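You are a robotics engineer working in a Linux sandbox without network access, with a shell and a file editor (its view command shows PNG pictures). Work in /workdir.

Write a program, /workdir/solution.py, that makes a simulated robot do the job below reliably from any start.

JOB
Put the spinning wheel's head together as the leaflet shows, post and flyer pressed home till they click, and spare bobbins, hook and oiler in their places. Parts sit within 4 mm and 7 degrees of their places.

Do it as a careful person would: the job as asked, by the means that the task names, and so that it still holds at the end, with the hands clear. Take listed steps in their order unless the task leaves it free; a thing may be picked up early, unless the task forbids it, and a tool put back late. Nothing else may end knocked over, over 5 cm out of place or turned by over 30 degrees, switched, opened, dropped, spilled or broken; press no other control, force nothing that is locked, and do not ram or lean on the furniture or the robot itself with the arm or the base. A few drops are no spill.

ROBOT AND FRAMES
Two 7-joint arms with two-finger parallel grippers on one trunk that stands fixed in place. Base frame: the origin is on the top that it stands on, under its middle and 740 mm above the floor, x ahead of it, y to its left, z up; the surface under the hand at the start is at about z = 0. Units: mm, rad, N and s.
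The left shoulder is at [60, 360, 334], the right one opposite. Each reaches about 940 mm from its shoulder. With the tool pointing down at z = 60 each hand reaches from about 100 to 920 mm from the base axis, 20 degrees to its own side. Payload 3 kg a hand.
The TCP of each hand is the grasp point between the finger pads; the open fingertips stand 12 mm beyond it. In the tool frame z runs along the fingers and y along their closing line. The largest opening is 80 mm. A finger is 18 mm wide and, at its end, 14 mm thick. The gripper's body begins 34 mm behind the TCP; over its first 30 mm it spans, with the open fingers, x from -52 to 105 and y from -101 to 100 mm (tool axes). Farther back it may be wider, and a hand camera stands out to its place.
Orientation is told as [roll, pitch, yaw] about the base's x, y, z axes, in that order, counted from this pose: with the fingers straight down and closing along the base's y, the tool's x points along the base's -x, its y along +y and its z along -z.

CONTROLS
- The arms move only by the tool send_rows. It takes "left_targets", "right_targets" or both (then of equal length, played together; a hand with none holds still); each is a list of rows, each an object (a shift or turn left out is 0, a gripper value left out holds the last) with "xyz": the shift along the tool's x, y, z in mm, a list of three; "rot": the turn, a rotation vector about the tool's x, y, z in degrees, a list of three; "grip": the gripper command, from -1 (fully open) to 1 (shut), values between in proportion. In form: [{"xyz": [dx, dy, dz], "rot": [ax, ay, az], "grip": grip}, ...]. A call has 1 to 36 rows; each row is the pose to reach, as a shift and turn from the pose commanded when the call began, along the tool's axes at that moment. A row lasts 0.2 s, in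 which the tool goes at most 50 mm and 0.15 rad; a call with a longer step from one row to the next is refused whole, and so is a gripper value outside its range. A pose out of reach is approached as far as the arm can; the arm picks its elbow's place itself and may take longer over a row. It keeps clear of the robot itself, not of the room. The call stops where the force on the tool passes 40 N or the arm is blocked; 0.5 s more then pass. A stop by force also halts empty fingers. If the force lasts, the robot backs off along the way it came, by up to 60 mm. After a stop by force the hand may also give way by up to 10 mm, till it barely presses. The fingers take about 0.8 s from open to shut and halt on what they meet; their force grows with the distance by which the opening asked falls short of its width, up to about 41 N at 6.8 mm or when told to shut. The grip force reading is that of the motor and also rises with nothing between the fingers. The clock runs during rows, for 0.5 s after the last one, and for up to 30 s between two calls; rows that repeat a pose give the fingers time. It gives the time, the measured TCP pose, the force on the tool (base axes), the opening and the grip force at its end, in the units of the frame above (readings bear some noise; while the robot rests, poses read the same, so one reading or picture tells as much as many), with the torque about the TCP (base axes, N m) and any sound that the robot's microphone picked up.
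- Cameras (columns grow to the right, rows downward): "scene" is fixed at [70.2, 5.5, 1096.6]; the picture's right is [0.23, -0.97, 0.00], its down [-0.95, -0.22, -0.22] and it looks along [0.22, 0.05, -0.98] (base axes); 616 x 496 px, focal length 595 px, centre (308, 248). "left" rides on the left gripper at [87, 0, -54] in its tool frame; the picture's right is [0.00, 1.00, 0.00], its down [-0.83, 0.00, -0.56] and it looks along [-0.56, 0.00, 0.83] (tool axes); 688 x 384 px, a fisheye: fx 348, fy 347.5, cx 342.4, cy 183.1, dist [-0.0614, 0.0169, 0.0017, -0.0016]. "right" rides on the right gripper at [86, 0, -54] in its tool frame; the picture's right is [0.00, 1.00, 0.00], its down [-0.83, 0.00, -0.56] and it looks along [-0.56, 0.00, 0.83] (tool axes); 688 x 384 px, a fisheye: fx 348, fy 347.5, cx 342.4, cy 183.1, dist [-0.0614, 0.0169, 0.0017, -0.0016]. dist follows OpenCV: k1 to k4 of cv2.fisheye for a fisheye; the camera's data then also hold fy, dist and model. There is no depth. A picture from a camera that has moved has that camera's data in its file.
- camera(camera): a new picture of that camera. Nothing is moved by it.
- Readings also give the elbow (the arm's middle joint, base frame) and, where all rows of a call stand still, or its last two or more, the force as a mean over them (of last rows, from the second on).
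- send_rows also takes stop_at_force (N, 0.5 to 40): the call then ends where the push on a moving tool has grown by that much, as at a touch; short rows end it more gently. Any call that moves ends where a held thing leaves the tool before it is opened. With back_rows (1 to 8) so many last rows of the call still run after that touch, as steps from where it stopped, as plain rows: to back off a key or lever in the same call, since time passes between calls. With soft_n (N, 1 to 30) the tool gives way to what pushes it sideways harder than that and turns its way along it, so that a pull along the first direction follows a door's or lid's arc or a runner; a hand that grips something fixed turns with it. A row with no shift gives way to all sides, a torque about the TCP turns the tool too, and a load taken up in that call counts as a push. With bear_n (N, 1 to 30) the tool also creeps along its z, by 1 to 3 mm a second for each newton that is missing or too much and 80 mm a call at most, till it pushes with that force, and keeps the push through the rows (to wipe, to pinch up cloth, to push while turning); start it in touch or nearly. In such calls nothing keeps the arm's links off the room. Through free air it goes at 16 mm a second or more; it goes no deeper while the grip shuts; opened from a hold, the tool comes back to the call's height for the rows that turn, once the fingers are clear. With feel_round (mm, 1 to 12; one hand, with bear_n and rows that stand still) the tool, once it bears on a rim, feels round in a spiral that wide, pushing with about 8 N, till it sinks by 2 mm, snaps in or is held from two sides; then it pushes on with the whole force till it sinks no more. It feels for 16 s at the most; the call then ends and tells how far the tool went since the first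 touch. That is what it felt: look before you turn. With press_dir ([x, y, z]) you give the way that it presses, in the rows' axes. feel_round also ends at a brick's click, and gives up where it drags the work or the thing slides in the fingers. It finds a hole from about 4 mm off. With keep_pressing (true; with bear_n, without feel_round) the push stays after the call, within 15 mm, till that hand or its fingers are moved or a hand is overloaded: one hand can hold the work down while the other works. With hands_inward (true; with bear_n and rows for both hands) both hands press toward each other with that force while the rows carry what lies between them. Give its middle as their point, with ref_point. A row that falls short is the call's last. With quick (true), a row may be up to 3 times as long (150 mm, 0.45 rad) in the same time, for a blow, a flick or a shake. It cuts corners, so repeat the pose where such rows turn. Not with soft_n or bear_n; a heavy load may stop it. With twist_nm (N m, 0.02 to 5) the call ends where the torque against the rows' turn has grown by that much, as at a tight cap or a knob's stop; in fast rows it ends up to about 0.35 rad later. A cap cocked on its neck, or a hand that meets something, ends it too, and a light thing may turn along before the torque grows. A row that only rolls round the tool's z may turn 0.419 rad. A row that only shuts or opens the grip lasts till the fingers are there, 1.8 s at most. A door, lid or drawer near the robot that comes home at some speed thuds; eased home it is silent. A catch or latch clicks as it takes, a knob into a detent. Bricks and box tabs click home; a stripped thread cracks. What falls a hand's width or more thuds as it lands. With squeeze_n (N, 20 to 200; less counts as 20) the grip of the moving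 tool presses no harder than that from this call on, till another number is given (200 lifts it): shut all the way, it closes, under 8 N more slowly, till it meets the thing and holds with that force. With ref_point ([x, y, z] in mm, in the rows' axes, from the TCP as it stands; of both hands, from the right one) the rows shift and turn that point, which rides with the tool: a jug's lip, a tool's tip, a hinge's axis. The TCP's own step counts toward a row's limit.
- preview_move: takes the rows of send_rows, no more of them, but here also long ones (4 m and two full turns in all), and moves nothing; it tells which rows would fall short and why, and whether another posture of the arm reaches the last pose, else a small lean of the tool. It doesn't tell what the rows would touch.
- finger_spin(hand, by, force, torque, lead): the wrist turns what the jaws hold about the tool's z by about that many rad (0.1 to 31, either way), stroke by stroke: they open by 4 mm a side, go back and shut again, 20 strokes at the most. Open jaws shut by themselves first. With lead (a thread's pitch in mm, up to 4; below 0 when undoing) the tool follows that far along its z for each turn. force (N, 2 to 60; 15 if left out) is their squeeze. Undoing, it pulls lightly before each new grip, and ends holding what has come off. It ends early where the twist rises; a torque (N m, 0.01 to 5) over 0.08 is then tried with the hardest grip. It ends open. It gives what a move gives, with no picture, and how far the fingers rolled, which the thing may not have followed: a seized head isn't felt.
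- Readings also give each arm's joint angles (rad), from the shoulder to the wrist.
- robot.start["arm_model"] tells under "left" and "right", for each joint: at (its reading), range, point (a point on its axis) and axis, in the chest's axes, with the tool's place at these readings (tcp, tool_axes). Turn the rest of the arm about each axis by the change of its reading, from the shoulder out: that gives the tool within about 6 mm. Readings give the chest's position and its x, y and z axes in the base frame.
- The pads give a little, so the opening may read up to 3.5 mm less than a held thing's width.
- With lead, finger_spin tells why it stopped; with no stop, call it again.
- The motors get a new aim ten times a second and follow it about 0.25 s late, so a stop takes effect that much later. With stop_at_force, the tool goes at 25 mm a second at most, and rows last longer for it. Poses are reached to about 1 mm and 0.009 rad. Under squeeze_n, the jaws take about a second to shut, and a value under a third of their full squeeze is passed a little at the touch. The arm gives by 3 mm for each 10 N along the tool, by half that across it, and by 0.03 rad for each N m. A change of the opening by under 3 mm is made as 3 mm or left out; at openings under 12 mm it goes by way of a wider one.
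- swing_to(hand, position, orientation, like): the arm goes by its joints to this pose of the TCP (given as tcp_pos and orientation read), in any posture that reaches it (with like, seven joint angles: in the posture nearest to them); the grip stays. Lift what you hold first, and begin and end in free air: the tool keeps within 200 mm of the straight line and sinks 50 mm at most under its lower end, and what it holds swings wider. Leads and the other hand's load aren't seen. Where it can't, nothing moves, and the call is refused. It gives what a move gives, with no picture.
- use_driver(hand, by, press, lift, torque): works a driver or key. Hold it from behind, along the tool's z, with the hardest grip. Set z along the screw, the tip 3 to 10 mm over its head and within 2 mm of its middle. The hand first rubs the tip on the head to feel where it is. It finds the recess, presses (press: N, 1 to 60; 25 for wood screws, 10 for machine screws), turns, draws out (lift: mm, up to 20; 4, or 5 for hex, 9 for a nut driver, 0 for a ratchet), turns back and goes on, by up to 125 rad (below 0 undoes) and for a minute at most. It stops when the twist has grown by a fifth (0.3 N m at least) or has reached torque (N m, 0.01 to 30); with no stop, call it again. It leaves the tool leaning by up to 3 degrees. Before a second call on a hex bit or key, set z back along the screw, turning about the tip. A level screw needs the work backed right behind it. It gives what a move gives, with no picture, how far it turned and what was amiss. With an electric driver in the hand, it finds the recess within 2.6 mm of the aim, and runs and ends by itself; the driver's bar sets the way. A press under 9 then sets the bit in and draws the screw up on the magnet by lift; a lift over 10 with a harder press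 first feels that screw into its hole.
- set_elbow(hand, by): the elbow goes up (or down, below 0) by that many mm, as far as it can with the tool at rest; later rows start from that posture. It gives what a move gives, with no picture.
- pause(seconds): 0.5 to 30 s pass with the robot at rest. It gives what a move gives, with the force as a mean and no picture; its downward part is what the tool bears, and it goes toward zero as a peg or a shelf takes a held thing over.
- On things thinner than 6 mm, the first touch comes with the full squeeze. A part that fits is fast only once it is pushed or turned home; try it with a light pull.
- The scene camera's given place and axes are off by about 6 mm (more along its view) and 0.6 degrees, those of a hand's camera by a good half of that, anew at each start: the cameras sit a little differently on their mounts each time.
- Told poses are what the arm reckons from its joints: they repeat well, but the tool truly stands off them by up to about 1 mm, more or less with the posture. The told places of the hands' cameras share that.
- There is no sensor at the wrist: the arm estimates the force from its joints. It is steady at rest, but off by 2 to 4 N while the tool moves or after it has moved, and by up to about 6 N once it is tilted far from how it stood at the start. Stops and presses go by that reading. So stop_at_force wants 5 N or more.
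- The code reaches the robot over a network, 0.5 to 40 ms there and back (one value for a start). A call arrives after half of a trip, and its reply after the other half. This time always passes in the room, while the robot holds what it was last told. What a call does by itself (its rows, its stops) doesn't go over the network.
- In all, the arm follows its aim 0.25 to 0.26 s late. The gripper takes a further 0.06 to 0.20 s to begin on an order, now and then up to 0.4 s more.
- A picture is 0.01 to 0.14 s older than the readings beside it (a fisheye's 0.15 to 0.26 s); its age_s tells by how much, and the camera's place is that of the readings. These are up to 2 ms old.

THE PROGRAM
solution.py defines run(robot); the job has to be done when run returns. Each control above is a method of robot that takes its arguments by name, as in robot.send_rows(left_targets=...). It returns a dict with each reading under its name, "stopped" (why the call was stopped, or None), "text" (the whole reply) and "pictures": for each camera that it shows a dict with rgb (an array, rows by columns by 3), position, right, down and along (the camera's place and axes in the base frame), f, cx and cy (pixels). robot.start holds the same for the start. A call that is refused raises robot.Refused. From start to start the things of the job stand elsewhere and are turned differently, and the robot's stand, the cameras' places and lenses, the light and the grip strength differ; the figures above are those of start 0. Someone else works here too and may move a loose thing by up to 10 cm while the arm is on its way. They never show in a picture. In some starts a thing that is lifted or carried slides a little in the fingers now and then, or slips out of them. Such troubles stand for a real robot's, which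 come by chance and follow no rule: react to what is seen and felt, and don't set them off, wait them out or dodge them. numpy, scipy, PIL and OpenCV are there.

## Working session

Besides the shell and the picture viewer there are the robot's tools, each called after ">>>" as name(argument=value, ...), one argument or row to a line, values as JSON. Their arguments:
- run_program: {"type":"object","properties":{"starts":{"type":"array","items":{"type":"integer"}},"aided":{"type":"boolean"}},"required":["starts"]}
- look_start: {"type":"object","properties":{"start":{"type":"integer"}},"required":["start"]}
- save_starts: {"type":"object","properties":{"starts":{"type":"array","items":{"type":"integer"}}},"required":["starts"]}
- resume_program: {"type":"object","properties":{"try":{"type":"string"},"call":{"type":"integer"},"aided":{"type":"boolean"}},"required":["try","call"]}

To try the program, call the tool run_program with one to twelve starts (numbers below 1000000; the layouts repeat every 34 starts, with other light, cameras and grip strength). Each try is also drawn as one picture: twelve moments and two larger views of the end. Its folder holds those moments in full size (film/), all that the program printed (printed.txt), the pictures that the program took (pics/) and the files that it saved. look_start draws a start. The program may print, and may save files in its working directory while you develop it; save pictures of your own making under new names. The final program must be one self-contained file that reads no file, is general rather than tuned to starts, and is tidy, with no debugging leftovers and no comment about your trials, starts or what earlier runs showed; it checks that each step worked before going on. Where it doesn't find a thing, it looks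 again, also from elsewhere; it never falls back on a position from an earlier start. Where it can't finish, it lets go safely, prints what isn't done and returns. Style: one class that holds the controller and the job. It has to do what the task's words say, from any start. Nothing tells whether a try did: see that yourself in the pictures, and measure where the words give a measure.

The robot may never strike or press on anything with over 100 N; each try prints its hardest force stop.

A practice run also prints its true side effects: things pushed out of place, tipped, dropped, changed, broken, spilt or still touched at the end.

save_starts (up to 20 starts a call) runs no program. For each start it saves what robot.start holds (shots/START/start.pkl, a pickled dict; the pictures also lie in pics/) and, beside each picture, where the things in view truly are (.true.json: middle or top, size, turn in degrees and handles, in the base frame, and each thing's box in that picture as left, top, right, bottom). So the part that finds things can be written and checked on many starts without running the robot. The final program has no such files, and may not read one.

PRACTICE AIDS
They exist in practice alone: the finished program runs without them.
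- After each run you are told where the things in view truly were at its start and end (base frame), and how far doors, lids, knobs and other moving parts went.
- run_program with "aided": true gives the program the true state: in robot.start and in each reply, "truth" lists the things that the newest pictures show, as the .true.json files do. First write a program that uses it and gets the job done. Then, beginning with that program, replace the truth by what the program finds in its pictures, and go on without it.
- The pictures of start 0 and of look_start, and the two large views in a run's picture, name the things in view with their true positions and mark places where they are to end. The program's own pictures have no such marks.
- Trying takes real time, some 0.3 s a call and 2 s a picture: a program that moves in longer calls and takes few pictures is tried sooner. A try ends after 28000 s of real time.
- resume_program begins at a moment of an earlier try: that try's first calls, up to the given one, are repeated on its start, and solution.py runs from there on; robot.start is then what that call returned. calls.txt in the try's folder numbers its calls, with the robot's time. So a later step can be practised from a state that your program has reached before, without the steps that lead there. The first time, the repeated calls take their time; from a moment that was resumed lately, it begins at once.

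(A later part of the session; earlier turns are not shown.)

```bash
cd /workdir/my; cat src/4_arm.py
```

```text
# ---------------------------------------------------------------- the arms

HANDS = 'left', 'right'
POINTING_DOWN = np.diag([-1.0, 1.0, -1.0])
CAMERA_MOUNT = frame((86.6, 0, -53.9), (-0.5624, 0, 0.8269), Y)

# Link lengths (along, offset, twist in quarter turns) and how each arm counts its joints.
LINKS = (0, 0, 0), (0, 0, -1), (0, 316, 1), (82.5, 0, 1), (-82.5, 384, -1), (0, 0, 1), (88, 207, 1)
JOINT_SIGN = {'left': np.array([-1, 1, -1, -1, -1, -1, -1.0]), 'right': np.array([1, 1, 1, -1, 1, -1, 1.0])}
JOINT_ZERO = np.array([0, 0, 0, 0, 0, np.pi, np.pi])

# Balls (link, x, y, z, radius) that cover the right arm from the shoulder to the wrist; the left is its mirror image.
ARM_BALLS = np.array([
    (0, 0, -65, 0, 60), (0, 0, -25, -60, 60), (0, 0, 0, -120, 60), (0, 0, 0, -170, 60),
    (1, 0, 0, 25, 58), (1, 0, 0, 70, 58), (1, 0, -65, 30, 58), (1, 0, -120, 0, 58), (1, 0, -170, 0, 58),
    (2, 0, 0, -110, 60), (2, 20, 10, -60, 56), (2, 82, 55, 0, 56), (2, 82, 20, 0, 56),
    (3, 0, 0, 20, 56), (3, 0, 0, 55, 56), (3, -45, 35, 25, 56), (3, -82, 70, 0, 58), (3, -82, 110, 0, 58),
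    (4, 0, 0, -225, 58), (4, 0, 45, -180, 48), (4, 0, 80, -135, 34), (4, 0, 85, -95, 36), (4, 0, 85, -55, 40),
    (4, 0, 75, 0, 54), (4, 0, 45, 0, 54),
    (5, 0, 0, 0, 52), (5, 45, 10, 0, 52), (5, 88, 35, 0, 48), (5, 88, -10, 0, 48),
    (6, 0, 0, -160, 47), (6, 0, 0, -135, 47),
    (6, 12, -72, -126, 24), (6, -12, -72, -126, 24), (6, 0, -48, -130, 34), (6, 0, 66, -122, 24)], float)
ARM_LINK = ARM_BALLS[:, 0].astype(int)
MIRROR = {'left': np.where(ARM_LINK[:, None] % 2, (1, 1, -1), (1, -1, 1)), 'right': 1}

HAND_BODY = [box((-21, 21), (-103, 103), (-110, -34), 'robot'), box((-54, -21), (-15, 15), (-82, -43), 'black')]
CAMERA_BODY = [box((73, 104), (-14, 14), (-85, -52), 'black'), box((21, 73), (-8, 8), (-98, -73), 'black')]
HAND_BALLS = np.array(
    [(x, y, -40, 6) for x in (-15, 15) for y in np.linspace(-97, 97, 19)]
    + [(x, y, z, 7) for x in (-15, 15) for y in (-96, 96) for z in (-54, -70)]
    + [(0, y, z, r) for y in np.linspace(-80, 80, 9) for z, r in ((-55, 22), (-88, 27))]
    + [(x, y, z, 5) for x in (-49, -34) for y in (-10, 10) for z in (-48, -62, -77)] + [(-40, 0, -60, 16)]
    + [(x, y, z, 4.5) for x, z in ((75.5, -62.5), (84, -57), (92.5, -52), (98, -59.5), (103, -67.5)) for y in (-10, 0, 10)]
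    + [(89, 0, -69, 16), (68, 0, -79, 9), (50, 0, -86, 9), (32, 0, -92, 12)], float)

HAND_HULL = np.array([(0, y, -70, 42) for y in (-68, -23, 23, 68)] + [(0, y, -8, 24) for y in (-40, 0, 40)]
                     + [(94, 0, -65, 24), (-36, 0, -62, 26)], float)

# The camera's mast and the arms' feet.
STAND = ([rod(0, 75, 50, 'robot'), box((-110, 78), (-30, 30), (70, 105), 'robot'),
          rod(0, 900, 20, 'robot', at=shift(z=95) @ turn(Y, -12))]
         + [rod(0, 300, 60, 'robot', at=shift(60, y)) for y in (-360, 360)]
         + [rod(0, 130, 76, 'robot', at=shift(60, y)) for y in (-360, 360)]
         + [box((-98, 60), (y - 97, y + 97), (0, 110), 'robot') for y in (-360, 360)])
TRUNK = pack([(np.eye(4), STAND)])
TABLE_TOP = box((-70, 800), (-3000, 3000), (-100, 0), 'table')


def finger_balls(width):
    section = (3.2, 9, 3), (7, 9, 3), (11, 9, 3), (3.2, 2, 3), (11, 2, 3), (3.2, -4, 3), (11, -4, 3), \
        (14, -11, 4.5), (18, -18, 5), (20, -27, 6.5)
    return np.array([(x * (max(r + 5, 9.2) - r), side * (width / 2 + y), z, r)
                     for side in (-1, 1) for x in (-1, 0, 1) for y, z, r in section])


def finger_solids(width):
    solids = []
    for side in (np.eye(4), turn(Z, 180)):
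        at = side @ shift(y=width / 2)
        solids += [box((-9, 9), (0, 9), (-6, 12), 'black', at=at), box((-9, 9), (9, 14), (-6, 12), 'robot', at=at),
                   box((-11, 11), (-6, 6), (-12, 10), 'robot', at=at @ shift(0, 15, -11) @ turn(X, 32)),
                   box((-11, 11), (12, 27), (-36, -17), 'robot', at=at)]
    return solids


def link_poses(arm, joints):
    """The poses (n, 7, 4, 4) of an arm's links; the last is the tool's."""
    q = np.atleast_2d(joints) * arm.sign + JOINT_ZERO
    cos, sin = np.cos(q)[..., None], np.sin(q)[..., None]
    x, y, z, p = (np.tile(v, (len(q), 1)) for v in (X, Y, Z, arm.shoulder))
    poses = np.zeros((len(q), 7, 4, 4))
    poses[..., 3, 3] = 1
    for i, (along, offset, quarter) in enumerate(LINKS):
        if quarter:
            y, z = quarter * z, -quarter * y
        p = p + along * x + offset * z
        x, y = cos[:, i] * x + sin[:, i] * y, cos[:, i] * y - sin[:, i] * x
        poses[:, i, :3] = np.stack([x, y, z, p], -1)
    return poses


def postures(arm, tools, count=72):
    """All joint sets (n, k, 7) that reach the tool poses, and each one's room to its limits."""
    def dot(a, b):
        return np.sum(a * b, -1)

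    last = np.linspace(arm.low[6], arm.high[6], count + 2)[1:-1] * arm.sign[6] + JOINT_ZERO[6]
    tx, ty, tz, tp = (tools[:, None, :3, i] for i in range(4))
    x6 = np.cos(last)[:, None] * tx - np.sin(last)[:, None] * ty
    wrist = tp - 207 * tz - 88 * x6 - arm.shoulder
    a, b = 384 * 316 - 82.5 ** 2, 82.5 * 700
    sets = []
    with np.errstate(invalid='ignore'):
        q4 = -np.arctan2(b, a) - np.arccos((dot(wrist, wrist) - 316 ** 2 - 384 ** 2 - 2 * 82.5 ** 2) / (2 * np.hypot(a, b)))
        c4, s4 = np.cos(q4)[..., None], np.sin(q4)[..., None]
        across, along = 316 * s4 + 82.5 * c4 - 82.5, 316 * c4 - 82.5 * s4 + 384
        wx, wy = dot(wrist, x6), dot(wrist, -tz)
        for wrist_side in (1, -1):
            q6 = np.arctan2(wx, wy) + wrist_side * np.arccos(along[..., 0] / np.hypot(wx, wy))
            c6, s6 = np.cos(q6)[..., None], np.sin(q6)[..., None]
            y4, x5 = s6 * x6 - c6 * tz, c6 * x6 + s6 * tz
            x4 = (wrist - along * y4) / across
            q5 = np.arctan2(-dot(x5, np.cross(x4, y4)), dot(x5, x4))
            x3, z3 = c4 * x4 - s4 * y4, s4 * x4 + c4 * y4
            for lean in (1, -1):
                q2, q1 = lean * np.arccos(z3[..., 2]), np.arctan2(lean * z3[..., 1], lean * z3[..., 0])
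                ahead = x3[..., 0] * np.cos(q1) + x3[..., 1] * np.sin(q1)
                q3 = np.arctan2(x3[..., 1] * np.cos(q1) - x3[..., 0] * np.sin(q1), ahead * np.cos(q2) - x3[..., 2] * np.sin(q2))
                sets.append(np.stack([q1, q2, q3, q4, q5, q6, np.broadcast_to(last, q1.shape)], -1))
    middle = (arm.low + arm.high) / 2
    joints = ((np.concatenate(sets, 1) - JOINT_ZERO) * arm.sign - middle + np.pi) % (2 * np.pi) - np.pi + middle
    room = np.minimum(joints - arm.low, arm.high - joints).min(-1)
    return joints, np.nan_to_num(room, nan=-1.0)


def apart(a, b):
    """How far two postures are from each other."""
    return np.linalg.norm((a - b) * (1.0, 1.0, 0.8, 0.8, 0.4, 0.4, 0.25), axis=-1)


def strain(arm, joints):
    """How awkward postures are: near a limit, stretched out, or with the elbow far round."""
    room = np.minimum(joints - arm.low, arm.high - joints)
    return (np.sum(np.maximum(0.45 - room, 0) ** 2, -1) * 12 + 6 * np.maximum(1.2 - joints[..., 3], 0) ** 2
            + 0.15 * joints[..., 2] ** 2 + 0.12 * joints[..., 4] ** 2 + 0.1 * joints[..., 0] ** 2)


def jacobian(arm, links):
    """How the tool moves with each joint; a turn counts as the way of a point 300 mm out."""
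    axes = links[..., :3, 2] * arm.sign[:, None]
    return np.swapaxes(np.concatenate([np.cross(axes, links[..., 6:, :3, 3] - links[..., :3, 3]), 300 * axes], -1), -1, -2)


def follow(arm, joints, tools):
    """The joint sets by which an arm runs through tool poses with least motion, or None."""
    q, path = np.array(joints, float), []
    for goal in tools:
        for _ in range(8):
            links = link_poses(arm, q)[0]
            error = np.r_[goal[:3, 3] - links[6, :3, 3],
                          300 * Rotation.from_matrix(goal[:3, :3] @ links[6, :3, :3].T).as_rotvec()]
            if np.abs(error).max() < 0.3:
                break
            J = jacobian(arm, links)
            q = q + np.clip(J.T @ np.linalg.solve(J @ J.T + 25 * np.eye(6), error), -0.3, 0.3)
        else:
            return None
        path.append(q)


def relax(arm, joints):
    """The least awkward posture near the given one that holds the tool in the same pose."""
    tool = link_poses(arm, joints)[:, 6]
    q, room = (a[0] for a in postures(arm, tool, 500))
    near = (room > 0.02) & (np.abs(q - joints).max(1) < 0.3)
    return q[near][np.argmin(strain(arm, q[near]))] if near.any() else joints


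def arm_balls(hand, links):
    """Centres (n, m, 3) of an arm's balls, from its link poses."""
    at = links[:, ARM_LINK]
    return np.einsum('nmij,mj->nmi', at[..., :3, :3], ARM_BALLS[:, 1:4] * MIRROR[hand]) + at[..., :3, 3]


def ball_gaps(centres, radii, others, other_radii):
    """Least gap between two sets of balls, for each of n postures."""
    spans = np.linalg.norm(centres[:, :, None] - others[:, None], axis=-1)
    return (spans - radii[:, None] - other_radii).min((1, 2))


def shortened(chain, advance):
    """A chain of postures without its first one and without those that can be skipped."""
    way = []
    while len(chain) > 1:
        chain = chain[next(k for k in range(len(chain) - 1, 0, -1) if k == 1 or advance(chain[0], chain[k]) is chain[k]):]
        way.append(chain[0])
    return way


def subdivide(poses, step=15.0, degrees=5.0):
    """Poses in short steps along straight lines through the given ones, the first left out."""
    fine = []
    for A, B in zip(poses, poses[1:]):
        change = untwist(inverse(A) @ B)
        count = int(max(np.linalg.norm(change[:3]) / step, np.degrees(np.linalg.norm(change[3:])) / degrees)) + 1
        fine += [A @ twist(change * (i + 1) / count) for i in range(count)]
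    return fine
```

```bash
cd /workdir/my; cat src/5_job.py
```

```text
# ---------------------------------------------------------------- the job

MOUNT_SIGMA = np.array([3, 3, 3, 0.006, 0.006, 0.006])
TOOL_SIGMA = np.array([0.4, 0.4, 0.4, 0.0008, 0.0008, 0.0008])
TABLE = (0, 755), (-1000, 1200)
NEAREST_WALL = 670
SWEEP = (('left', 700, 180), ('left', 350, 180), ('left', 100, 0), ('left', 520, 0),
         ('right', -420, 180), ('right', -60, 180), ('right', -250, 0))
SEEN, SURE = 0.3, 0.3
TRIES, LAST_RESORT = 10, 3
LEAD_IN = 28.0
FALLS = 0, 7, 14
PROBES = [[(0, 0)], [(0, 0)], 1.3 * ANY_ROLL[::4, :2, 0], 2.6 * ANY_ROLL[::2, :2, 0]]
RESTING = np.array([0.0, -0.5, -1.2, 2.05, -0.5, 1.4, -0.8])
TIGHTEST_ELBOW = 3.0

# A station is a path of tool poses, with the arm's posture at each of them.
Station = namedtuple('Station', 'arm path joints cost index')


class Setback(Exception):
    """A step did not work."""


class NoPlan(Setback):
    """A step could not be planned."""


class Slip(Exception):
    """A part has left the fingers."""


class Job:
    def __init__(self, robot):
        self.robot = robot
        self.random = np.random.default_rng(0)
        self.mount = {camera: np.eye(4) for camera in HANDS + ('scene',)}
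        self.table_tint = {}
        self.at = {}
        self.on = {}
        self.clicked = False
        self.setbacks = 0
        self.spindle_in_doubt = False
        self.lost_at = np.array([350.0, 0, 0])
        self.taken_from = {}
        self.keep_out = []
        self.top = TABLE
        self.wall = NEAREST_WALL
        self.first_base = None
        self.arms = {}
        for hand in HANDS:
            model = robot.start['arm_model'][hand]
            low, high = np.array(model['range']).T
            high[3] = min(high[3], TIGHTEST_ELBOW)
            self.arms[hand] = SimpleNamespace(
                hand=hand, sign=JOINT_SIGN[hand], low=low, high=high, shoulder=np.add(model['point'][0], robot.start['chest position']),
                aim=None, load=None, hold=None, grip=None, way_out=[], watching=False, slipped=False)
        self.note(robot.start)

    # ------------------------------------------------------------ the controls

    def note(self, reply):
        """Take over the readings of a reply."""
        self.reply = reply
        self.clicked |= any(sound in str(reply.get('heard')) for sound in ('snap', 'click'))
        for hand, arm in self.arms.items():
            arm.tool = shift(*reply[hand + '_tcp_pos'])
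            arm.tool[:3, :3] = Rotation.from_euler('xyz', reply[hand + '_orientation']).as_matrix() @ POINTING_DOWN
            arm.joints = np.array(reply[hand + '_joint angles'])
            arm.width = reply[hand + '_gripper_width']
            arm.force = np.array(reply.get(hand + '_mean force', reply[hand + '_wrist_force']))
            if arm.aim is None:
                arm.aim = arm.tool
        for arm in self.arms.values():
            dropped = f'({arm.hand} hand): the held thing left' in str(reply.get('stopped'))
            if arm.load and (dropped or arm.width < max(arm.hold.width - 6, 0.4 * arm.hold.width)):
                name, arm.load, arm.slipped, self.lost_at = arm.load, None, True, spot(arm.tool)
                for each in self.arms.values():
                    each.aim = each.tool
                raise Slip(f'the {name} slipped out of the fingers')

    def other(self, arm):
        return self.arms[HANDS[arm.hand == 'left']]

    def free_arms(self):
        return [arm for arm in self.arms.values() if not arm.load]

    def send(self, arm, poses, step=30.0, **options):
        """Run the tool along straight lines through the poses; tell why it stopped early, if it did."""
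        poses = subdivide([arm.aim] + list(poses), step, 7.0)
        for i in range(0, len(poses), 35):
            changes = [untwist(inverse(arm.aim) @ T) for T in poses[i:i + 35]]
            rows = [{'xyz': c[:3].tolist(), 'rot': np.degrees(c[3:]).tolist()} for c in changes + changes[-1:]]
            self.note(self.robot.send_rows(**{arm.hand + '_targets': rows}, **options))
            arm.aim = poses[i:i + 35][-1]
            if self.reply['stopped'] or np.linalg.norm(spot(arm.aim) - spot(arm.tool)) > 16:
                arm.aim = arm.tool
                return self.reply['stopped'] or 'fell short'
        return None

    def jaws(self, arm, width, **options):
        self.note(self.robot.send_rows(**{arm.hand + '_targets': [{'grip': 1 - width / 40}] * 2}, **options))

    def swing(self, arm, joints, halvings=2):
        """Go to a posture by the joints, and tell whether the arm got there; a refused swing is tried in halves."""
        tool = link_poses(arm, joints)[0, 6]
        try:
            self.note(self.robot.swing_to(
                hand=arm.hand, position=spot(tool).tolist(), like=joints.tolist(),
                orientation=Rotation.from_matrix(tool[:3, :3] @ POINTING_DOWN).as_euler('xyz').tolist()))
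        except self.robot.Refused:
            if not halvings:
                raise NoPlan(f'the {arm.hand} arm cannot swing there') from None
            return self.swing(arm, (arm.joints + joints) / 2, halvings - 1) and self.swing(arm, joints, halvings - 1)
        arm.aim = arm.tool
        return not self.reply['stopped'] and np.linalg.norm(spot(tool) - spot(arm.tool)) < 8

    # ------------------------------------------------------------ keeping clear

    def obstacles(self, without=(), more=(), table=True):
        room = STAND + [TABLE_TOP] * table + [box((self.wall, 1000), (-3000, 3000), (-100, 2000), 'wall')]
        things = [(T, MODELS[name].solids) for name, T in self.at.items() if name not in without]
        return pack([(np.eye(4), room + self.keep_out), *things, *more])

    def tool_balls(self, width, load=None, grip=None):
        """Balls in the tool's frame that cover the hand and what it holds."""
        balls = [HAND_BALLS, finger_balls(width)]
        if load:
            held = fill(MODELS[load].solids, 9)
            balls.append(np.c_[carry(grip, held[:, :3]), held[:, 3]])
        return np.vstack(balls)

    def hull(self, arm, links, extra=np.zeros((0, 4))):
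        """Coarse balls of a whole arm with its hand: centres for each posture, and radii."""
        hand = np.vstack([HAND_HULL, extra])
        return np.concatenate([arm_balls(arm.hand, links), carry(links[:, 6], hand[:, :3])], 1), np.r_[ARM_BALLS[:, 4], hand[:, 3]]

    def arm_gaps(self, arm, links, solids, partner=None, extra=np.zeros((0, 4))):
        """Least gap of an arm's links to the things, to itself and to the other arm in the postures `partner`."""
        centres, radii = self.hull(arm, links, extra)
        link = np.r_[ARM_LINK, np.full(len(radii) - len(ARM_LINK), 7)]
        moving, upper, lower = (link > 1) & (link < 7), link < 3, link > 4
        gaps = np.minimum(clearance(solids, centres[:, moving], radii[moving]),
                          ball_gaps(centres[:, upper], radii[upper], centres[:, lower], radii[lower]) - 8)
        hand = np.vstack([HAND_BALLS[::2], finger_balls(30)[::7]])
        gaps = np.minimum(gaps, clearance(TRUNK, carry(links[:, 6], hand[:, :3]), hand[:, 3], 62) - max(22 - 7 * self.setbacks, 0))
        gaps = np.minimum(gaps, clearance(TRUNK, centres[:, moving & lower], radii[moving & lower], 52) - 12)
        forearm = (link == 4) & (np.r_[ARM_BALLS[:, 3], np.zeros(len(radii) - len(ARM_LINK))] < -100)
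        gaps = np.minimum(gaps, 15 + ball_gaps(centres[:, forearm], radii[forearm], centres[:, link == 7], radii[link == 7]))
        if partner is not None:
            for others in self.hull(self.other(arm), link_poses(self.other(arm), partner))[0]:
                gaps = np.minimum(gaps, ball_gaps(centres, radii, others[None], radii[:len(others)]) - 27)
        return gaps

    def screen(self, arm, paths, costs, balls, solids, margin):
        """The costs of tool paths (n, k, 4, 4): endless where the hand would touch something or cannot reach."""
        costs = np.array(costs, float)
        for k in reversed(range(paths.shape[1])):
            live = np.flatnonzero(np.isfinite(costs))
            gap = clearance(solids, carry(paths[live, k], balls[:, :3]), balls[:, 3], margin + 10)
            costs[live] += np.where(gap > margin, 3 / paths.shape[1] * (1 - (gap - margin) / 10) ** 2, np.inf)
        for k in {0, paths.shape[1] - 1}:
            live = np.flatnonzero(np.isfinite(costs))
            q, room = postures(arm, paths[live, k], 36)
            costs[live] += 0.15 * np.where(room > 0.04, strain(arm, q), np.inf).min(1)
        return costs

    def stations(self, arm, paths, costs, balls, solids, margin=2.0, partner=RESTING):
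        """The clear and reachable ones among tool paths, the best first; after setbacks the order is shaken up."""
        costs = self.screen(arm, paths, costs, balls, solids, margin) + 0.7 * self.setbacks * self.random.random(len(paths))
        live, middle, rated = np.flatnonzero(np.isfinite(costs)), (2 * paths.shape[1]) // 3, []
        q, room = postures(arm, paths[live, middle])
        awkward = np.where(room > 0.06, strain(arm, q), np.inf)
        for _ in range(4 if len(paths) > 100 else 8):
            rows = np.flatnonzero(np.isfinite(awkward).any(1))
            if not len(rows):
                break
            index = np.argmin(awkward[rows], 1)
            trial = q[rows, index]
            gap = self.arm_gaps(arm, link_poses(arm, trial), solids, partner)
            rating = (costs[live[rows]] + awkward[rows, index] + 2 * (1 - gap / 40) ** 2
                      + 0.2 * apart(trial, arm.joints))
            rated += [(rating[i], live[rows[i]], trial[i]) for i in np.flatnonzero(gap > 7)]
            awkward[rows] = np.where(np.abs(q[rows] - trial[:, None]).max(-1) < 0.3, np.inf, awkward[rows])
        done = []
        for cost, i, trial in sorted(rated, key=lambda r: r[0])[:30]:
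            if all(i != k or (len(paths) < 8 and apart(trial, q) > 0.35) for k, q in done):
                joints = self.run_through(arm, paths[i], middle, trial, solids, partner)
                if joints is not None:
                    done.append((i, trial))
                    yield Station(arm, paths[i], joints, cost, i)

    def run_through(self, arm, path, middle, joints, solids, partner):
        """The postures in which an arm runs clear along a path, by way of the given one at its middle pose; or None."""
        for q in (relax(arm, joints), joints):
            legs = {middle: q[None]}
            for k in (*range(middle + 1, len(path)), *range(middle - 1, -1, -1)):
                last = k + np.sign(middle - k)
                legs[k] = follow(arm, legs[last][-1], subdivide(path[[last, k]], 25))
                if legs[k] is None:
                    break
            else:
                if self.at_ease(arm, np.vstack(list(legs.values())), solids, partner):
                    return np.array([legs[k][-1] for k in range(len(path))])
        return None

    def at_ease(self, arm, way, solids, partner):
        """Whether postures keep off the joints' limits, off those in which the arm locks, and off the things."""
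        links = link_poses(arm, way)
        return (np.minimum(way - arm.low, arm.high - way).min() > 0.04 and np.linalg.svd(jacobian(arm, links))[1].min() > 30
                and self.arm_gaps(arm, links, solids, partner).min() > 5)

    def passage(self, arm, ends, care):
        """A function that tells how far the way between two postures is clear; it asks for less room near a route's ends."""
        other, balls = self.other(arm), self.tool_balls(arm.width, arm.load, arm.grip)
        solids = self.obstacles(more=[(other.tool @ other.grip, MODELS[other.load].solids)] if other.load else [])
        extra = balls[len(HAND_BALLS) + len(finger_balls(0)):][::6] + (0, 0, 0, 8)

        def measure(joints):
            links = link_poses(arm, joints)
            centres = carry(links[:, 6], balls[:, :3])
            return np.c_[clearance(solids, centres, balls[:, 3]), self.arm_gaps(arm, links, solids, other.joints, extra),
                         (centres[..., 2] - balls[:, 3]).min(1)], spot(links[:, 6])

        end_gaps, end_tips = measure(ends)

        def advance(a, b):
            marks = carry(link_poses(arm, np.linspace(a, b, 7))[:, 6], [(0, 0, -250), (110, 100, 0), (-110, -100, 0)])
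            line = np.linspace(a, b, int(np.linalg.norm(np.diff(marks, axis=0), axis=-1).sum(0).max() / 16) + 3)
            for i in range(1, len(line), 12):
                gaps, tips = measure(line[i:i + 12])
                away = np.linalg.norm(tips[:, None] - end_tips, axis=-1)[..., None]
                needed = (end_gaps - (2, 2, 10) + care * away * (0.15, 0.05, 0.25)).min(1)
                clear = (gaps > np.minimum(needed, (12, 6, 20) + care * np.array((16, 12, 110)))).all(1)
                if not clear.all():
                    return line[i + np.argmin(clear) - 1]
            return b

        return advance

    def route(self, arm, goal):
        """Postures that lead clear of everything toward the goal, and whether they get there; a tree of them is grown from either end."""
        ends = np.array([arm.joints, goal])
        trees = [[[end]] for end in ends]
        for trial in range(400):
            if trial % 100 == 0:
                advance = self.passage(arm, ends, 1 - trial / 350)
                if advance(arm.joints, goal) is goal:
                    return [goal], True
            side = trial % 2 if trial < 40 else int(self.random.random() * sum(map(len, trees)) < len(trees[0]))
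            if trial < 8 or self.random.random() < 0.6:
                chain = trees[side][0 if trial < 8 else self.random.integers(len(trees[side]))]
                tool, stray = link_poses(arm, chain[-1])[0, 6], min(trial // 2 / 6, 1) * self.random.normal(0, (50, 50, 50, 0.2, 0.2, 0.3))
                way = follow(arm, chain[-1], subdivide([tool, shift(z=150 if trial < 8 else 60) @ tool @ twist(stray)], 80, 20))
                target = chain[-1] if way is None else way[-1] + self.random.normal(0, 0.04 * (trial > 8), 7)
            else:
                target = self.random.dirichlet((1, 1, 0.4)) @ [*ends, RESTING] + self.random.normal(0, 0.2 + trial / 500, 7)
                target[1] -= 0.3
                chain = min(trees[side], key=lambda chain: apart(chain[-1], target) + 0.2 * len(chain))
            target = np.clip(target, arm.low + 0.06, arm.high - 0.06)
            node = advance(chain[-1], target)
            if apart(node, chain[-1]) > 0.06:
                chain = chain + [node if node is target else 0.8 * node + 0.2 * chain[-1]]
                trees[side].append(chain)
                for other in sorted(trees[1 - side], key=lambda other: apart(other[-1], node) - self.random.random())[:2]:
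                    if advance(chain[-1], other[-1]) is other[-1]:
                        return shortened((chain + other[::-1])[::1 - 2 * side], advance), True
        return shortened(min(trees[0], key=lambda chain: apart(chain[-1], goal)), advance), False

    def travel(self, arm, way):
        """Swing through postures, in pieces that each keep the tool near a straight line."""
        for goal in way:
            start, arm.watching = arm.joints, False
            for count in range(1, 9):
                tips = spot(link_poses(arm, np.linspace(start, goal, 4 * count + 1))[:, 6])
                pieces = np.array([tips[4 * i:4 * i + 5] for i in range(count)])
                chords = np.linspace(pieces[:, 0], pieces[:, 4], 5, axis=1)
                sinks = pieces[:, [0, 4], 2].min(1) - pieces[..., 2].min(1)
                if np.linalg.norm(pieces - chords, axis=-1).max() < 110 and sinks.max() < 30:
                    break
            stages = np.linspace(start, goal, count + 1)
            for before, joints in zip(stages, stages[1:]):
                if not self.swing(arm, joints):
                    self.swing(arm, before)
                    raise Setback(f'the {arm.hand} arm was stopped on its way')

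    def park(self, arm):
        """Take an arm as near to its resting posture as it can get; tell whether it got there."""
        way, arrives = self.route(arm, RESTING) if np.abs(arm.joints - RESTING).max() > 0.25 else ([], True)
        self.travel(arm, way)
        return arrives

    def make_room(self, arm):
        """Park an arm; where the other one bars its way, the two give way in turn."""
        for _ in range(3):
            if self.park(arm):
                return
            self.park(self.other(arm))

    def go(self, station, beside=False):
        """Bring an arm to the start of a station; the other arm makes room unless it works beside it."""
        arm, other = station.arm, self.other(station.arm)
        if not beside:
            way = np.vstack([np.linspace(arm.joints, station.joints[0], 8), station.joints])
            if ball_gaps(*self.hull(arm, link_poses(arm, way)), *self.hull(other, link_poses(other, other.joints))).min() < 90:
                self.make_room(other)
        way, arrives = self.route(arm, station.joints[0])
        if not arrives and not beside and np.abs(other.joints - RESTING).max() > 0.25:
            self.make_room(other)
            way, arrives = self.route(arm, station.joints[0])
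        try:
            self.travel(arm, way if arrives else [])
        except NoPlan:
            return False
        return arrives

    def reach(self, stations, beside=False, width=None):
        """Go to the first of the stations that there is a way to, with the jaws at a width."""
        for station in islice(stations, 4):
            if width is not None and abs(station.arm.width - width) > 3:
                self.jaws(station.arm, width)
            if self.go(station, beside):
                return station
        raise NoPlan('there is no clear way there')
```

```bash
cd /workdir/my; cat src/6_see.py src/7_handle.py
```

```text
    # ------------------------------------------------------------ seeing

    def snap(self, camera):
        """Take a picture, and keep with it how the hands stood."""
        view = read_picture(self.robot.camera(camera=camera)['pictures'][camera])
        view.camera, view.tint = camera, tints(view.rgb)
        if camera not in self.table_tint:
            self.table_tint[camera] = table_tint(view.rgb)
        if camera in HANDS:
            self.arms[camera].tool = view.told @ inverse(CAMERA_MOUNT)
        view.tools = {hand: arm.tool for hand, arm in self.arms.items()}
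        view.holds = {hand: (arm.width, arm.load, arm.grip) for hand, arm in self.arms.items()}
        view.links = {hand: link_poses(arm, arm.joints) for hand, arm in self.arms.items()}
        return view

    def bodies(self, view, without=()):
        """The solids that may hide something in a view, in lists with their poses."""
        placed = [(np.eye(4), STAND)] + [(T, MODELS[name].solids) for name, T in self.at.items() if name not in without]
        for hand, (width, load, grip) in view.holds.items():
            if 'fingers' not in without:
                placed.append((view.tools[hand], HAND_BODY + finger_solids(width + 1)))
            if load and load not in without:
                placed.append((view.tools[hand] @ grip, MODELS[load].solids))
            if hand != view.camera:
                placed.append((view.tools[hand], CAMERA_BODY))
                placed += [(shift(*c), [rod(-r, r, r, 'robot')]) for c, r in zip(arm_balls(hand, view.links[hand])[0], ARM_BALLS[:, 4])]
        return placed

    def viewpoints(self, arms, points, distance, without=(), unlike=(), facing=None, partner=RESTING, beside=None):
        """Stations from which a hand's camera sees the points, from another side than the views `unlike`."""
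        middle = points.mean(0)
        sides = [Z] + [spot(turn(Z, a + e) @ turn(Y, e), Z) for e in (20, 38, 56, 72) for a in range(0, 360, 30)]
        eyes = np.array([frame(middle + d * side, -side, X + 0.01 * Y) @ turn(Z, roll) @ turn(X, -3)
                         for d in (distance, 1.3 * distance) for side in sides for roll in range(0, 360, 45)])
        tools = eyes @ inverse(CAMERA_MOUNT)
        lean = angle(tools[:, :3, 2], -Z)
        eyes, tools, lean = eyes[lean < 62], tools[lean < 62], lean[lean < 62]
        sight = spot(eyes) - middle
        costs = (lean / 60) ** 2 + 3 * (np.linalg.norm(sight, axis=1) / distance - 1)
        costs += (angle(sight, Z) / 49 if facing is None else angle(sight, facing) / 30) ** 2
        for view in unlike:
            costs += 3 * np.maximum(1 - angle(sight, spot(view.told) - middle) / 45, 0)
            costs += 1.5 * np.maximum(1 - angle(tools[:, :3, 0], view.tools['left' if view.camera == 'scene' else view.camera][:3, 0]) / 100, 0)
        seen = carry(inverse(eyes), points)
        across, down = (np.degrees(np.arctan2(seen[..., i], seen[..., 2])) for i in (0, 1))
        costs += 8 * np.mean((np.abs(across) > 48) | (down < -26) | (down > 15), 1)
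        covers = self.obstacles(without, [(beside.tool, HAND_BODY + CAMERA_BODY + finger_solids(beside.width))] if beside else [])
        places, index = np.unique(spot(eyes).round(), axis=0, return_inverse=True)
        costs += 8 * np.array([hidden(covers, eye, points, 6).mean() for eye in places])[index.ravel()]
        return merge(*(self.stations(arm, tools[:, None], costs, self.tool_balls(arm.width, arm.load, arm.grip),
                                     self.obstacles(), 25, partner) for arm in arms), key=lambda station: station.cost)

    def eye(self, view):
        return view.told @ self.mount[view.camera]

    def traced(self, view, eye, model, T, blockers, spacing=1.5):
        """The visible outline of a model at a pose: points in the camera's axes, pixels, normals, runs, weights."""
        to_camera = inverse(eye) @ T
        origin = spot(inverse(to_camera))
        middle = np.mean([s.pose[:3, 3] for s in model.solids], 0)
        line = outline(model, origin, spacing * np.linalg.norm(origin - middle) / view.focal[0])
        seen = carry(to_camera, line.points)
        pixels, normals = drawn(view, seen, line.outward @ to_camera[:3, :3].T, line.along @ to_camera[:3, :3].T)
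        keep = in_picture(view, pixels) & (seen[:, 2] > 10)
        cores = [s._replace(half=s.half - 0.3 * s.fillet) for s in model.solids]
        keep[keep] = ~hidden(pack([(np.eye(4), cores)]), origin, line.points[keep], 2.5)
        keep[keep] = ~hidden(blockers, eye[:3, 3], carry(T, line.points[keep]), 2.5)
        return SimpleNamespace(points=line.points[keep], seen=seen[keep], pixels=pixels[keep], normals=normals[keep],
                               outward=line.outward[keep], along=line.along[keep], run=line.run[keep], weight=line.weight[keep])

    def fit(self, items, views, reaches=(5, 3, 2, 1.5), calibrate=False):
        """Move the items until their outlines lie on the edges in the views, and tell in each how well they do."""
        cameras = sorted({view.camera for view in views}) if calibrate else []
        holders = [item.hand for item in items if item.hand]
        sigma = [item.sigma for item in items] + [MOUNT_SIGMA] * len(cameras)
        sigma += [TOOL_SIGMA * (len(views) > 1 and view.camera not in holders) * (1 + len(holders)) for view in views]
        sigma = np.maximum(np.concatenate(sigma), 1e-6)
        state = np.zeros(len(sigma))
        state[6 * len(items):6 * (len(items) + len(cameras))] = np.ravel([untwist(self.mount[c]) for c in cameras])
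        starts = [item.pose for item in items]
        for reach in reaches:
            rows, misses, weights, owners = [], [], [], []
            self.dbg = []  #DBG
            for v, view in enumerate(views):
                wobble = 6 * (len(items) + len(cameras) + v)
                for i, item in enumerate(items):
                    rides = item.hand == view.camera
                    eye = self.eye(view) @ (np.eye(4) if rides else twist(state[wobble:wobble + 6]))
                    holder = view.tools[item.hand] if item.hand else np.eye(4)
                    line = self.traced(view, eye, item.model, holder @ item.pose, pack(self.bodies(view, item.names)))
                    if len(line.run) < 8:
                        continue
                    miss, clear = nearest_edges(view, line.pixels, line.normals, line.run, reach)
                    slope = np.stack([np.sum((project(view, line.seen + 0.1 * a) - line.pixels) * line.normals, 1)
                                      for a in (X, Y, Z)], 1) / 0.1
                    J = np.zeros((len(miss), len(state)))
                    to_axes = inverse(holder @ item.axes) @ eye
                    push = slope @ to_axes[:3, :3].T
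                    J[:, 6 * i:6 * i + 6] = np.c_[push, np.cross(carry(to_axes, line.seen), push)]
                    by_camera = -np.c_[slope, np.cross(line.seen, slope)]
                    if not rides:
                        J[:, wobble:wobble + 6] = by_camera
                    if calibrate:
                        k = 6 * (len(items) + cameras.index(view.camera))
                        J[:, k:k + 6] = by_camera
                    rows.append(J)
                    misses.append(miss)
                    nearness = 1 if item.focus is None else 2 / (1 + np.sum((line.points - item.focus) ** 2, 1) / 30 ** 2)
                    weights.append(np.c_[line.weight * nearness, clear])
                    owners.append(np.full((len(miss), 2), (i, v)))
                    self.dbg.append((v, i, line, miss, clear, slope))  #DBG
            if not rows:
                for item in items:
                    item.support = item.count = item.evidence = 0
                return
            J, miss, weight, owner = (np.concatenate(a) for a in (rows, misses, weights, owners))
            change = np.zeros(len(state))
            for scale in (0.8 * reach, 0.5 * reach, 0.35 * reach, 0.3 * reach):
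                w = 0.25 * weight.prod(1) / (1 + ((miss - J @ change) / scale) ** 2) ** 2
                normal = (J.T * w) @ J + np.diag(sigma ** -2)
                change = np.linalg.solve(normal, (J.T * w) @ miss - state / sigma ** 2)
            state += change
            for i, item in enumerate(items):
                item.pose = item.axes @ twist(state[6 * i:6 * i + 6]) @ inverse(item.axes) @ starts[i]
            for c, camera in enumerate(cameras):
                self.mount[camera] = twist(state[6 * (len(items) + c):][:6])
        on_edge = weight.prod(1) * (np.abs(miss - J @ change) < 1.0)
        for i, item in enumerate(items):
            mine = owner[:, 0] == i
            hits, counts = (np.bincount(owner[mine, 1], values[mine], len(views)) for values in (on_edge, weight[:, 0]))
            item.count, item.support, item.evidence = counts.sum(), hits.sum() / max(counts.sum(), 1), np.mean((hits + 15) / (counts + 30))
    # ------------------------------------------------------------ planning

    def place_of(self, name):
        return self.at['base'] @ PLACES[name]

    def tilt_costs(self, tools):
        tilt = angle(tools[:, :3, 2], -Z)
        return np.where(tilt < 100, (tilt / 70) ** 2, np.inf)

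    def pick_paths(self, name, hold, poses):
        """For each pose of a part the tool's paths to it and their costs; the fourth pose of a path grips it."""
        turns = PARTS[name].turns
        turns = np.vstack([turns, FLIP @ turns]) if name in REVERSIBLE else turns
        tools = (poses[:, None] @ turns @ (hold.pose if hold.askew is None else hold.askew)).reshape(-1, 4, 4)
        return np.stack([tools @ shift(z=-back) for back in (55, 35, 15, 0)] + [shift(z=45) @ tools], 1), self.tilt_costs(tools)

    def pick_stations(self, arm, name, hold):
        return self.stations(arm, *self.pick_paths(name, hold, self.at[name][None]), self.tool_balls(opening(hold)), self.obstacles(), 0.3)

    def place_stations(self, arm, name, hold):
        """Stations from which a part can be put in its place; at the fifth pose of their paths it is let go."""
        places = self.place_of(name) @ PARTS[name].turns
        tools = [places @ short_of(name, mm) @ hold.pose for mm in np.linspace(PARTS[name].entry + LEAD_IN, hold.early, 5)]
        paths = np.stack(tools + [tools[-1] @ shift(z=-away) for away in (20, 50)], 1)
        return self.stations(arm, paths, self.tilt_costs(paths[:, 0]), self.tool_balls(hold.width + 8), self.obstacles([name]), 0.3)

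    def push_stations(self, arm, face, way, without, partner=RESTING):
        """Stations from which shut fingertips push the middle of a face `way` mm along its z."""
        tips = np.vstack([ANY_ROLL @ turn(Y, side * tilt) @ shift(9 * side, 0, -12) for tilt in (10, 30, 50, 70, 85) for side in (1, -1)])
        paths = np.stack([shift(z=45) @ face @ shift(z=-20) @ tips] + [face @ shift(z=z) @ tips for z in np.linspace(-20, way, 4)], 1)
        return self.stations(arm, paths, 0.3 * self.tilt_costs(paths[:, 0]), self.tool_balls(0), self.obstacles(without), 3, partner)

    def whorl_stations(self, arm, partner=RESTING):
        """Stations from which a hand pushes the spindle home and keeps it there."""
        out = max(-spot(inverse(self.place_of('spindle')) @ self.at['spindle'])[2], 0)
        return self.push_stations(arm, self.place_of('spindle') @ shift(z=-WHORL - out), out, ['spindle'], partner)

    def backings(self, station):
        """Stations from which the other hand backs the spindle while a part is threaded on from this one."""
        return self.whorl_stations(self.other(station.arm), station.joints[[0, 4, 6]])

    def may_go_unbacked(self, name):
        return name != 'flyer' and self.setbacks >= LAST_RESORT

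    def placings(self, name, grasps):
        """For grasps (cost, arm, hold), the ways to put a part in its place, the best first."""
        def crossing(arm):
            return 3 * max(-self.at['base'][1, 0] * np.sign(arm.shoulder[1]), 0) if name in THREADED else 0

        way_in = np.array([self.place_of(name) @ short_of(name, mm) for mm in np.linspace(0, PARTS[name].entry + LEAD_IN, 8)])
        balls = fill(MODELS[name].solids, 9)
        if clearance(self.obstacles([name, *self.group('base')]), carry(way_in, balls[:, :3]), balls[:, 3]).min() < 1:
            return
        found = [(cost + station.cost + crossing(arm), hold, station) for cost, arm, hold in grasps if hold.early is not None
                 for station in islice(self.place_stations(arm, name, hold), 6 if name in THREADED else 3)]
        unbacked = []
        for _, hold, station in sorted(found, key=lambda way: way[0])[:48]:
            if name not in THREADED or next(self.backings(station), None):
                yield hold, station
            elif self.may_go_unbacked(name):
                unbacked.append((hold, station))
        yield from unbacked

    def grasps(self, name):
        """The hands and holds that can take a part, each with its cost."""
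        picks = [(next(self.pick_stations(arm, name, hold), None), hold) for arm in self.arms.values() for hold in PARTS[name].holds]
        return [(pick.cost + hold.cost, pick.arm, hold) for pick, hold in picks if pick]

    def fitting_grasps(self, name):
        """The hands and holds with which a part can be put in its place, wherever it lies now."""
        for hold in PARTS[name].holds:
            for arm in self.arms.values():
                for _, station in islice(self.placings(name, [(0, arm, hold)]), 1):
                    yield hold.cost + station.cost, arm, hold

    def free_poses(self, name, fall):
        """Some poses with room about them in which to let a part go, on the bare table, the base or a board; without a fall, steady ones."""
        others = self.obstacles([name], table=False)
        grid = chart(((120, min(self.wall - 100, 640)), (max(self.top[1][0] + 100, -600), min(self.top[1][1] - 100, 650))), 20).reshape(-1, 2)
        grid = np.c_[grid, np.zeros(len(grid))]
        grid = grid[distances(others, grid + 15 * Z).min(1) > 45]
        spots = list(grid[self.random.permutation(len(grid))[:60]])
        spots += [spot(self.at[carrier], point) for carrier, points in CLEARINGS.items() if carrier in self.at for point in 3 * points]
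        poses, balls = [], fill(MODELS[name].solids)
        for tilt, roll in sorted({*RESTS[name], (0, 0)}) if fall == FALLS[-1] else RESTS[name]:
            if fall or tilt in STEADY.get(name, (tilt,)):
                rest = resting(MODELS[name], tilt, roll)
                poses += [shift(*point) @ turn(Z, self.random.uniform(0, 360)) @ rest for point in spots]
        poses = np.array(poses)
        return shift(z=fall) @ poses[clearance(others, carry(shift(z=14) @ poses, balls[:, :3]), balls[:, 3]) > 12]

    def detour(self, name, grasps, wanted, fall, clear_of=None):
        """A grasp and a resting pose by way of which a part can be taken anew with one of the wanted grasps."""
        if not grasps:
            raise NoPlan(f'no hand can take the {name}')
        poses, solids, before = self.free_poses(name, fall), self.obstacles([name]), self.at.get(name)
        if clear_of is not None:
            poses = poses[np.linalg.norm(spot(poses) - clear_of, axis=1) > 200]
        grasps = [(cost, arm, hold._replace(askew=None), hold) for cost, arm, hold in sorted(grasps, key=lambda grasp: grasp[0])[:12]]

        def costs(cost, arm, hold, *_):
            paths, tilts = self.pick_paths(name, hold, poses)
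            return cost + self.screen(arm, paths[:, [0, 3]], tilts, self.tool_balls(opening(hold)), solids, 0.3).reshape(len(poses), -1).min(1)

        def best(options, table, i):
            for k in np.argsort(table[:, i])[:3]:
                if np.isfinite(table[k, i]) and next(self.pick_stations(options[k][1], name, options[k][2]), None):
                    return options[k]

        put, get = (np.array([costs(*grasp) for grasp in options]).reshape(-1, len(poses)) for options in (grasps, wanted))
        total = put.min(0) + (get.min(0) if wanted else 0) - 0.3 * np.log1p(np.isfinite(get).sum(0))
        try:
            for i in np.argsort(total)[:min(np.isfinite(total).sum(), 30)]:
                self.at[name] = poses[i]
                grasp = best(grasps, put, i)
                if grasp and (not wanted or best(wanted, get, i)):
                    return grasp[1], grasp[3], poses[i]
        finally:
            self.forget(name)
            if before is not None:
                self.at[name] = before
        raise NoPlan(f'there is nowhere to set the {name} down')

    def better_base(self, name, grasps):
        """A pose near by to which the base can slide, and in which a part can be put in its place."""
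        def awkward(T):
            return max(np.linalg.norm(spot(T) - spot(self.first_base)).round(), 40), -distances(TRUNK, spot(T @ PLACES[name])[None]).min()

        now, balls = self.at['base'], fill(MODELS['base'].solids, 9)
        others = self.obstacles(self.group('base'), table=False)
        snug = min(clearance(others, carry(now[None], balls[:, :3]), balls[:, 3])[0] - 1, 6)
        poses = [shift(*way) @ self.first_base @ turn(Z, yaw) for far in (20, 40, 65, 90) for yaw in (0, 11, -11, 22, -22)
                 for way in far * ANY_ROLL[::3, :3, 0]]
        try:
            for T in sorted(poses, key=awkward):
                slide = np.array([between(now, T, share) for share in (0.25, 0.5, 0.75, 1)])
                if clearance(others, carry(slide, balls[:, :3]), balls[:, 3]).min() > snug:
                    self.move('base', T)
                    if any(self.placings(name, grasps) if grasps else self.fitting_grasps(name)):
                        return T
        finally:
            self.move('base', now)
        raise NoPlan(f'no hand can bring the {name} to its place')

    def blockers(self, name):
        """The loose parts close to a part, each with the grasps that the part would allow without it."""
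        for other in PARTS:
            if other in self.at and other != name and other not in self.group('base'):
                if np.linalg.norm(spot(self.at[other]) - spot(self.at[name])) < 170:
                    pose = self.at.pop(other)
                    grasps = self.grasps(name)
                    self.at[other] = pose
                    yield other, grasps
```

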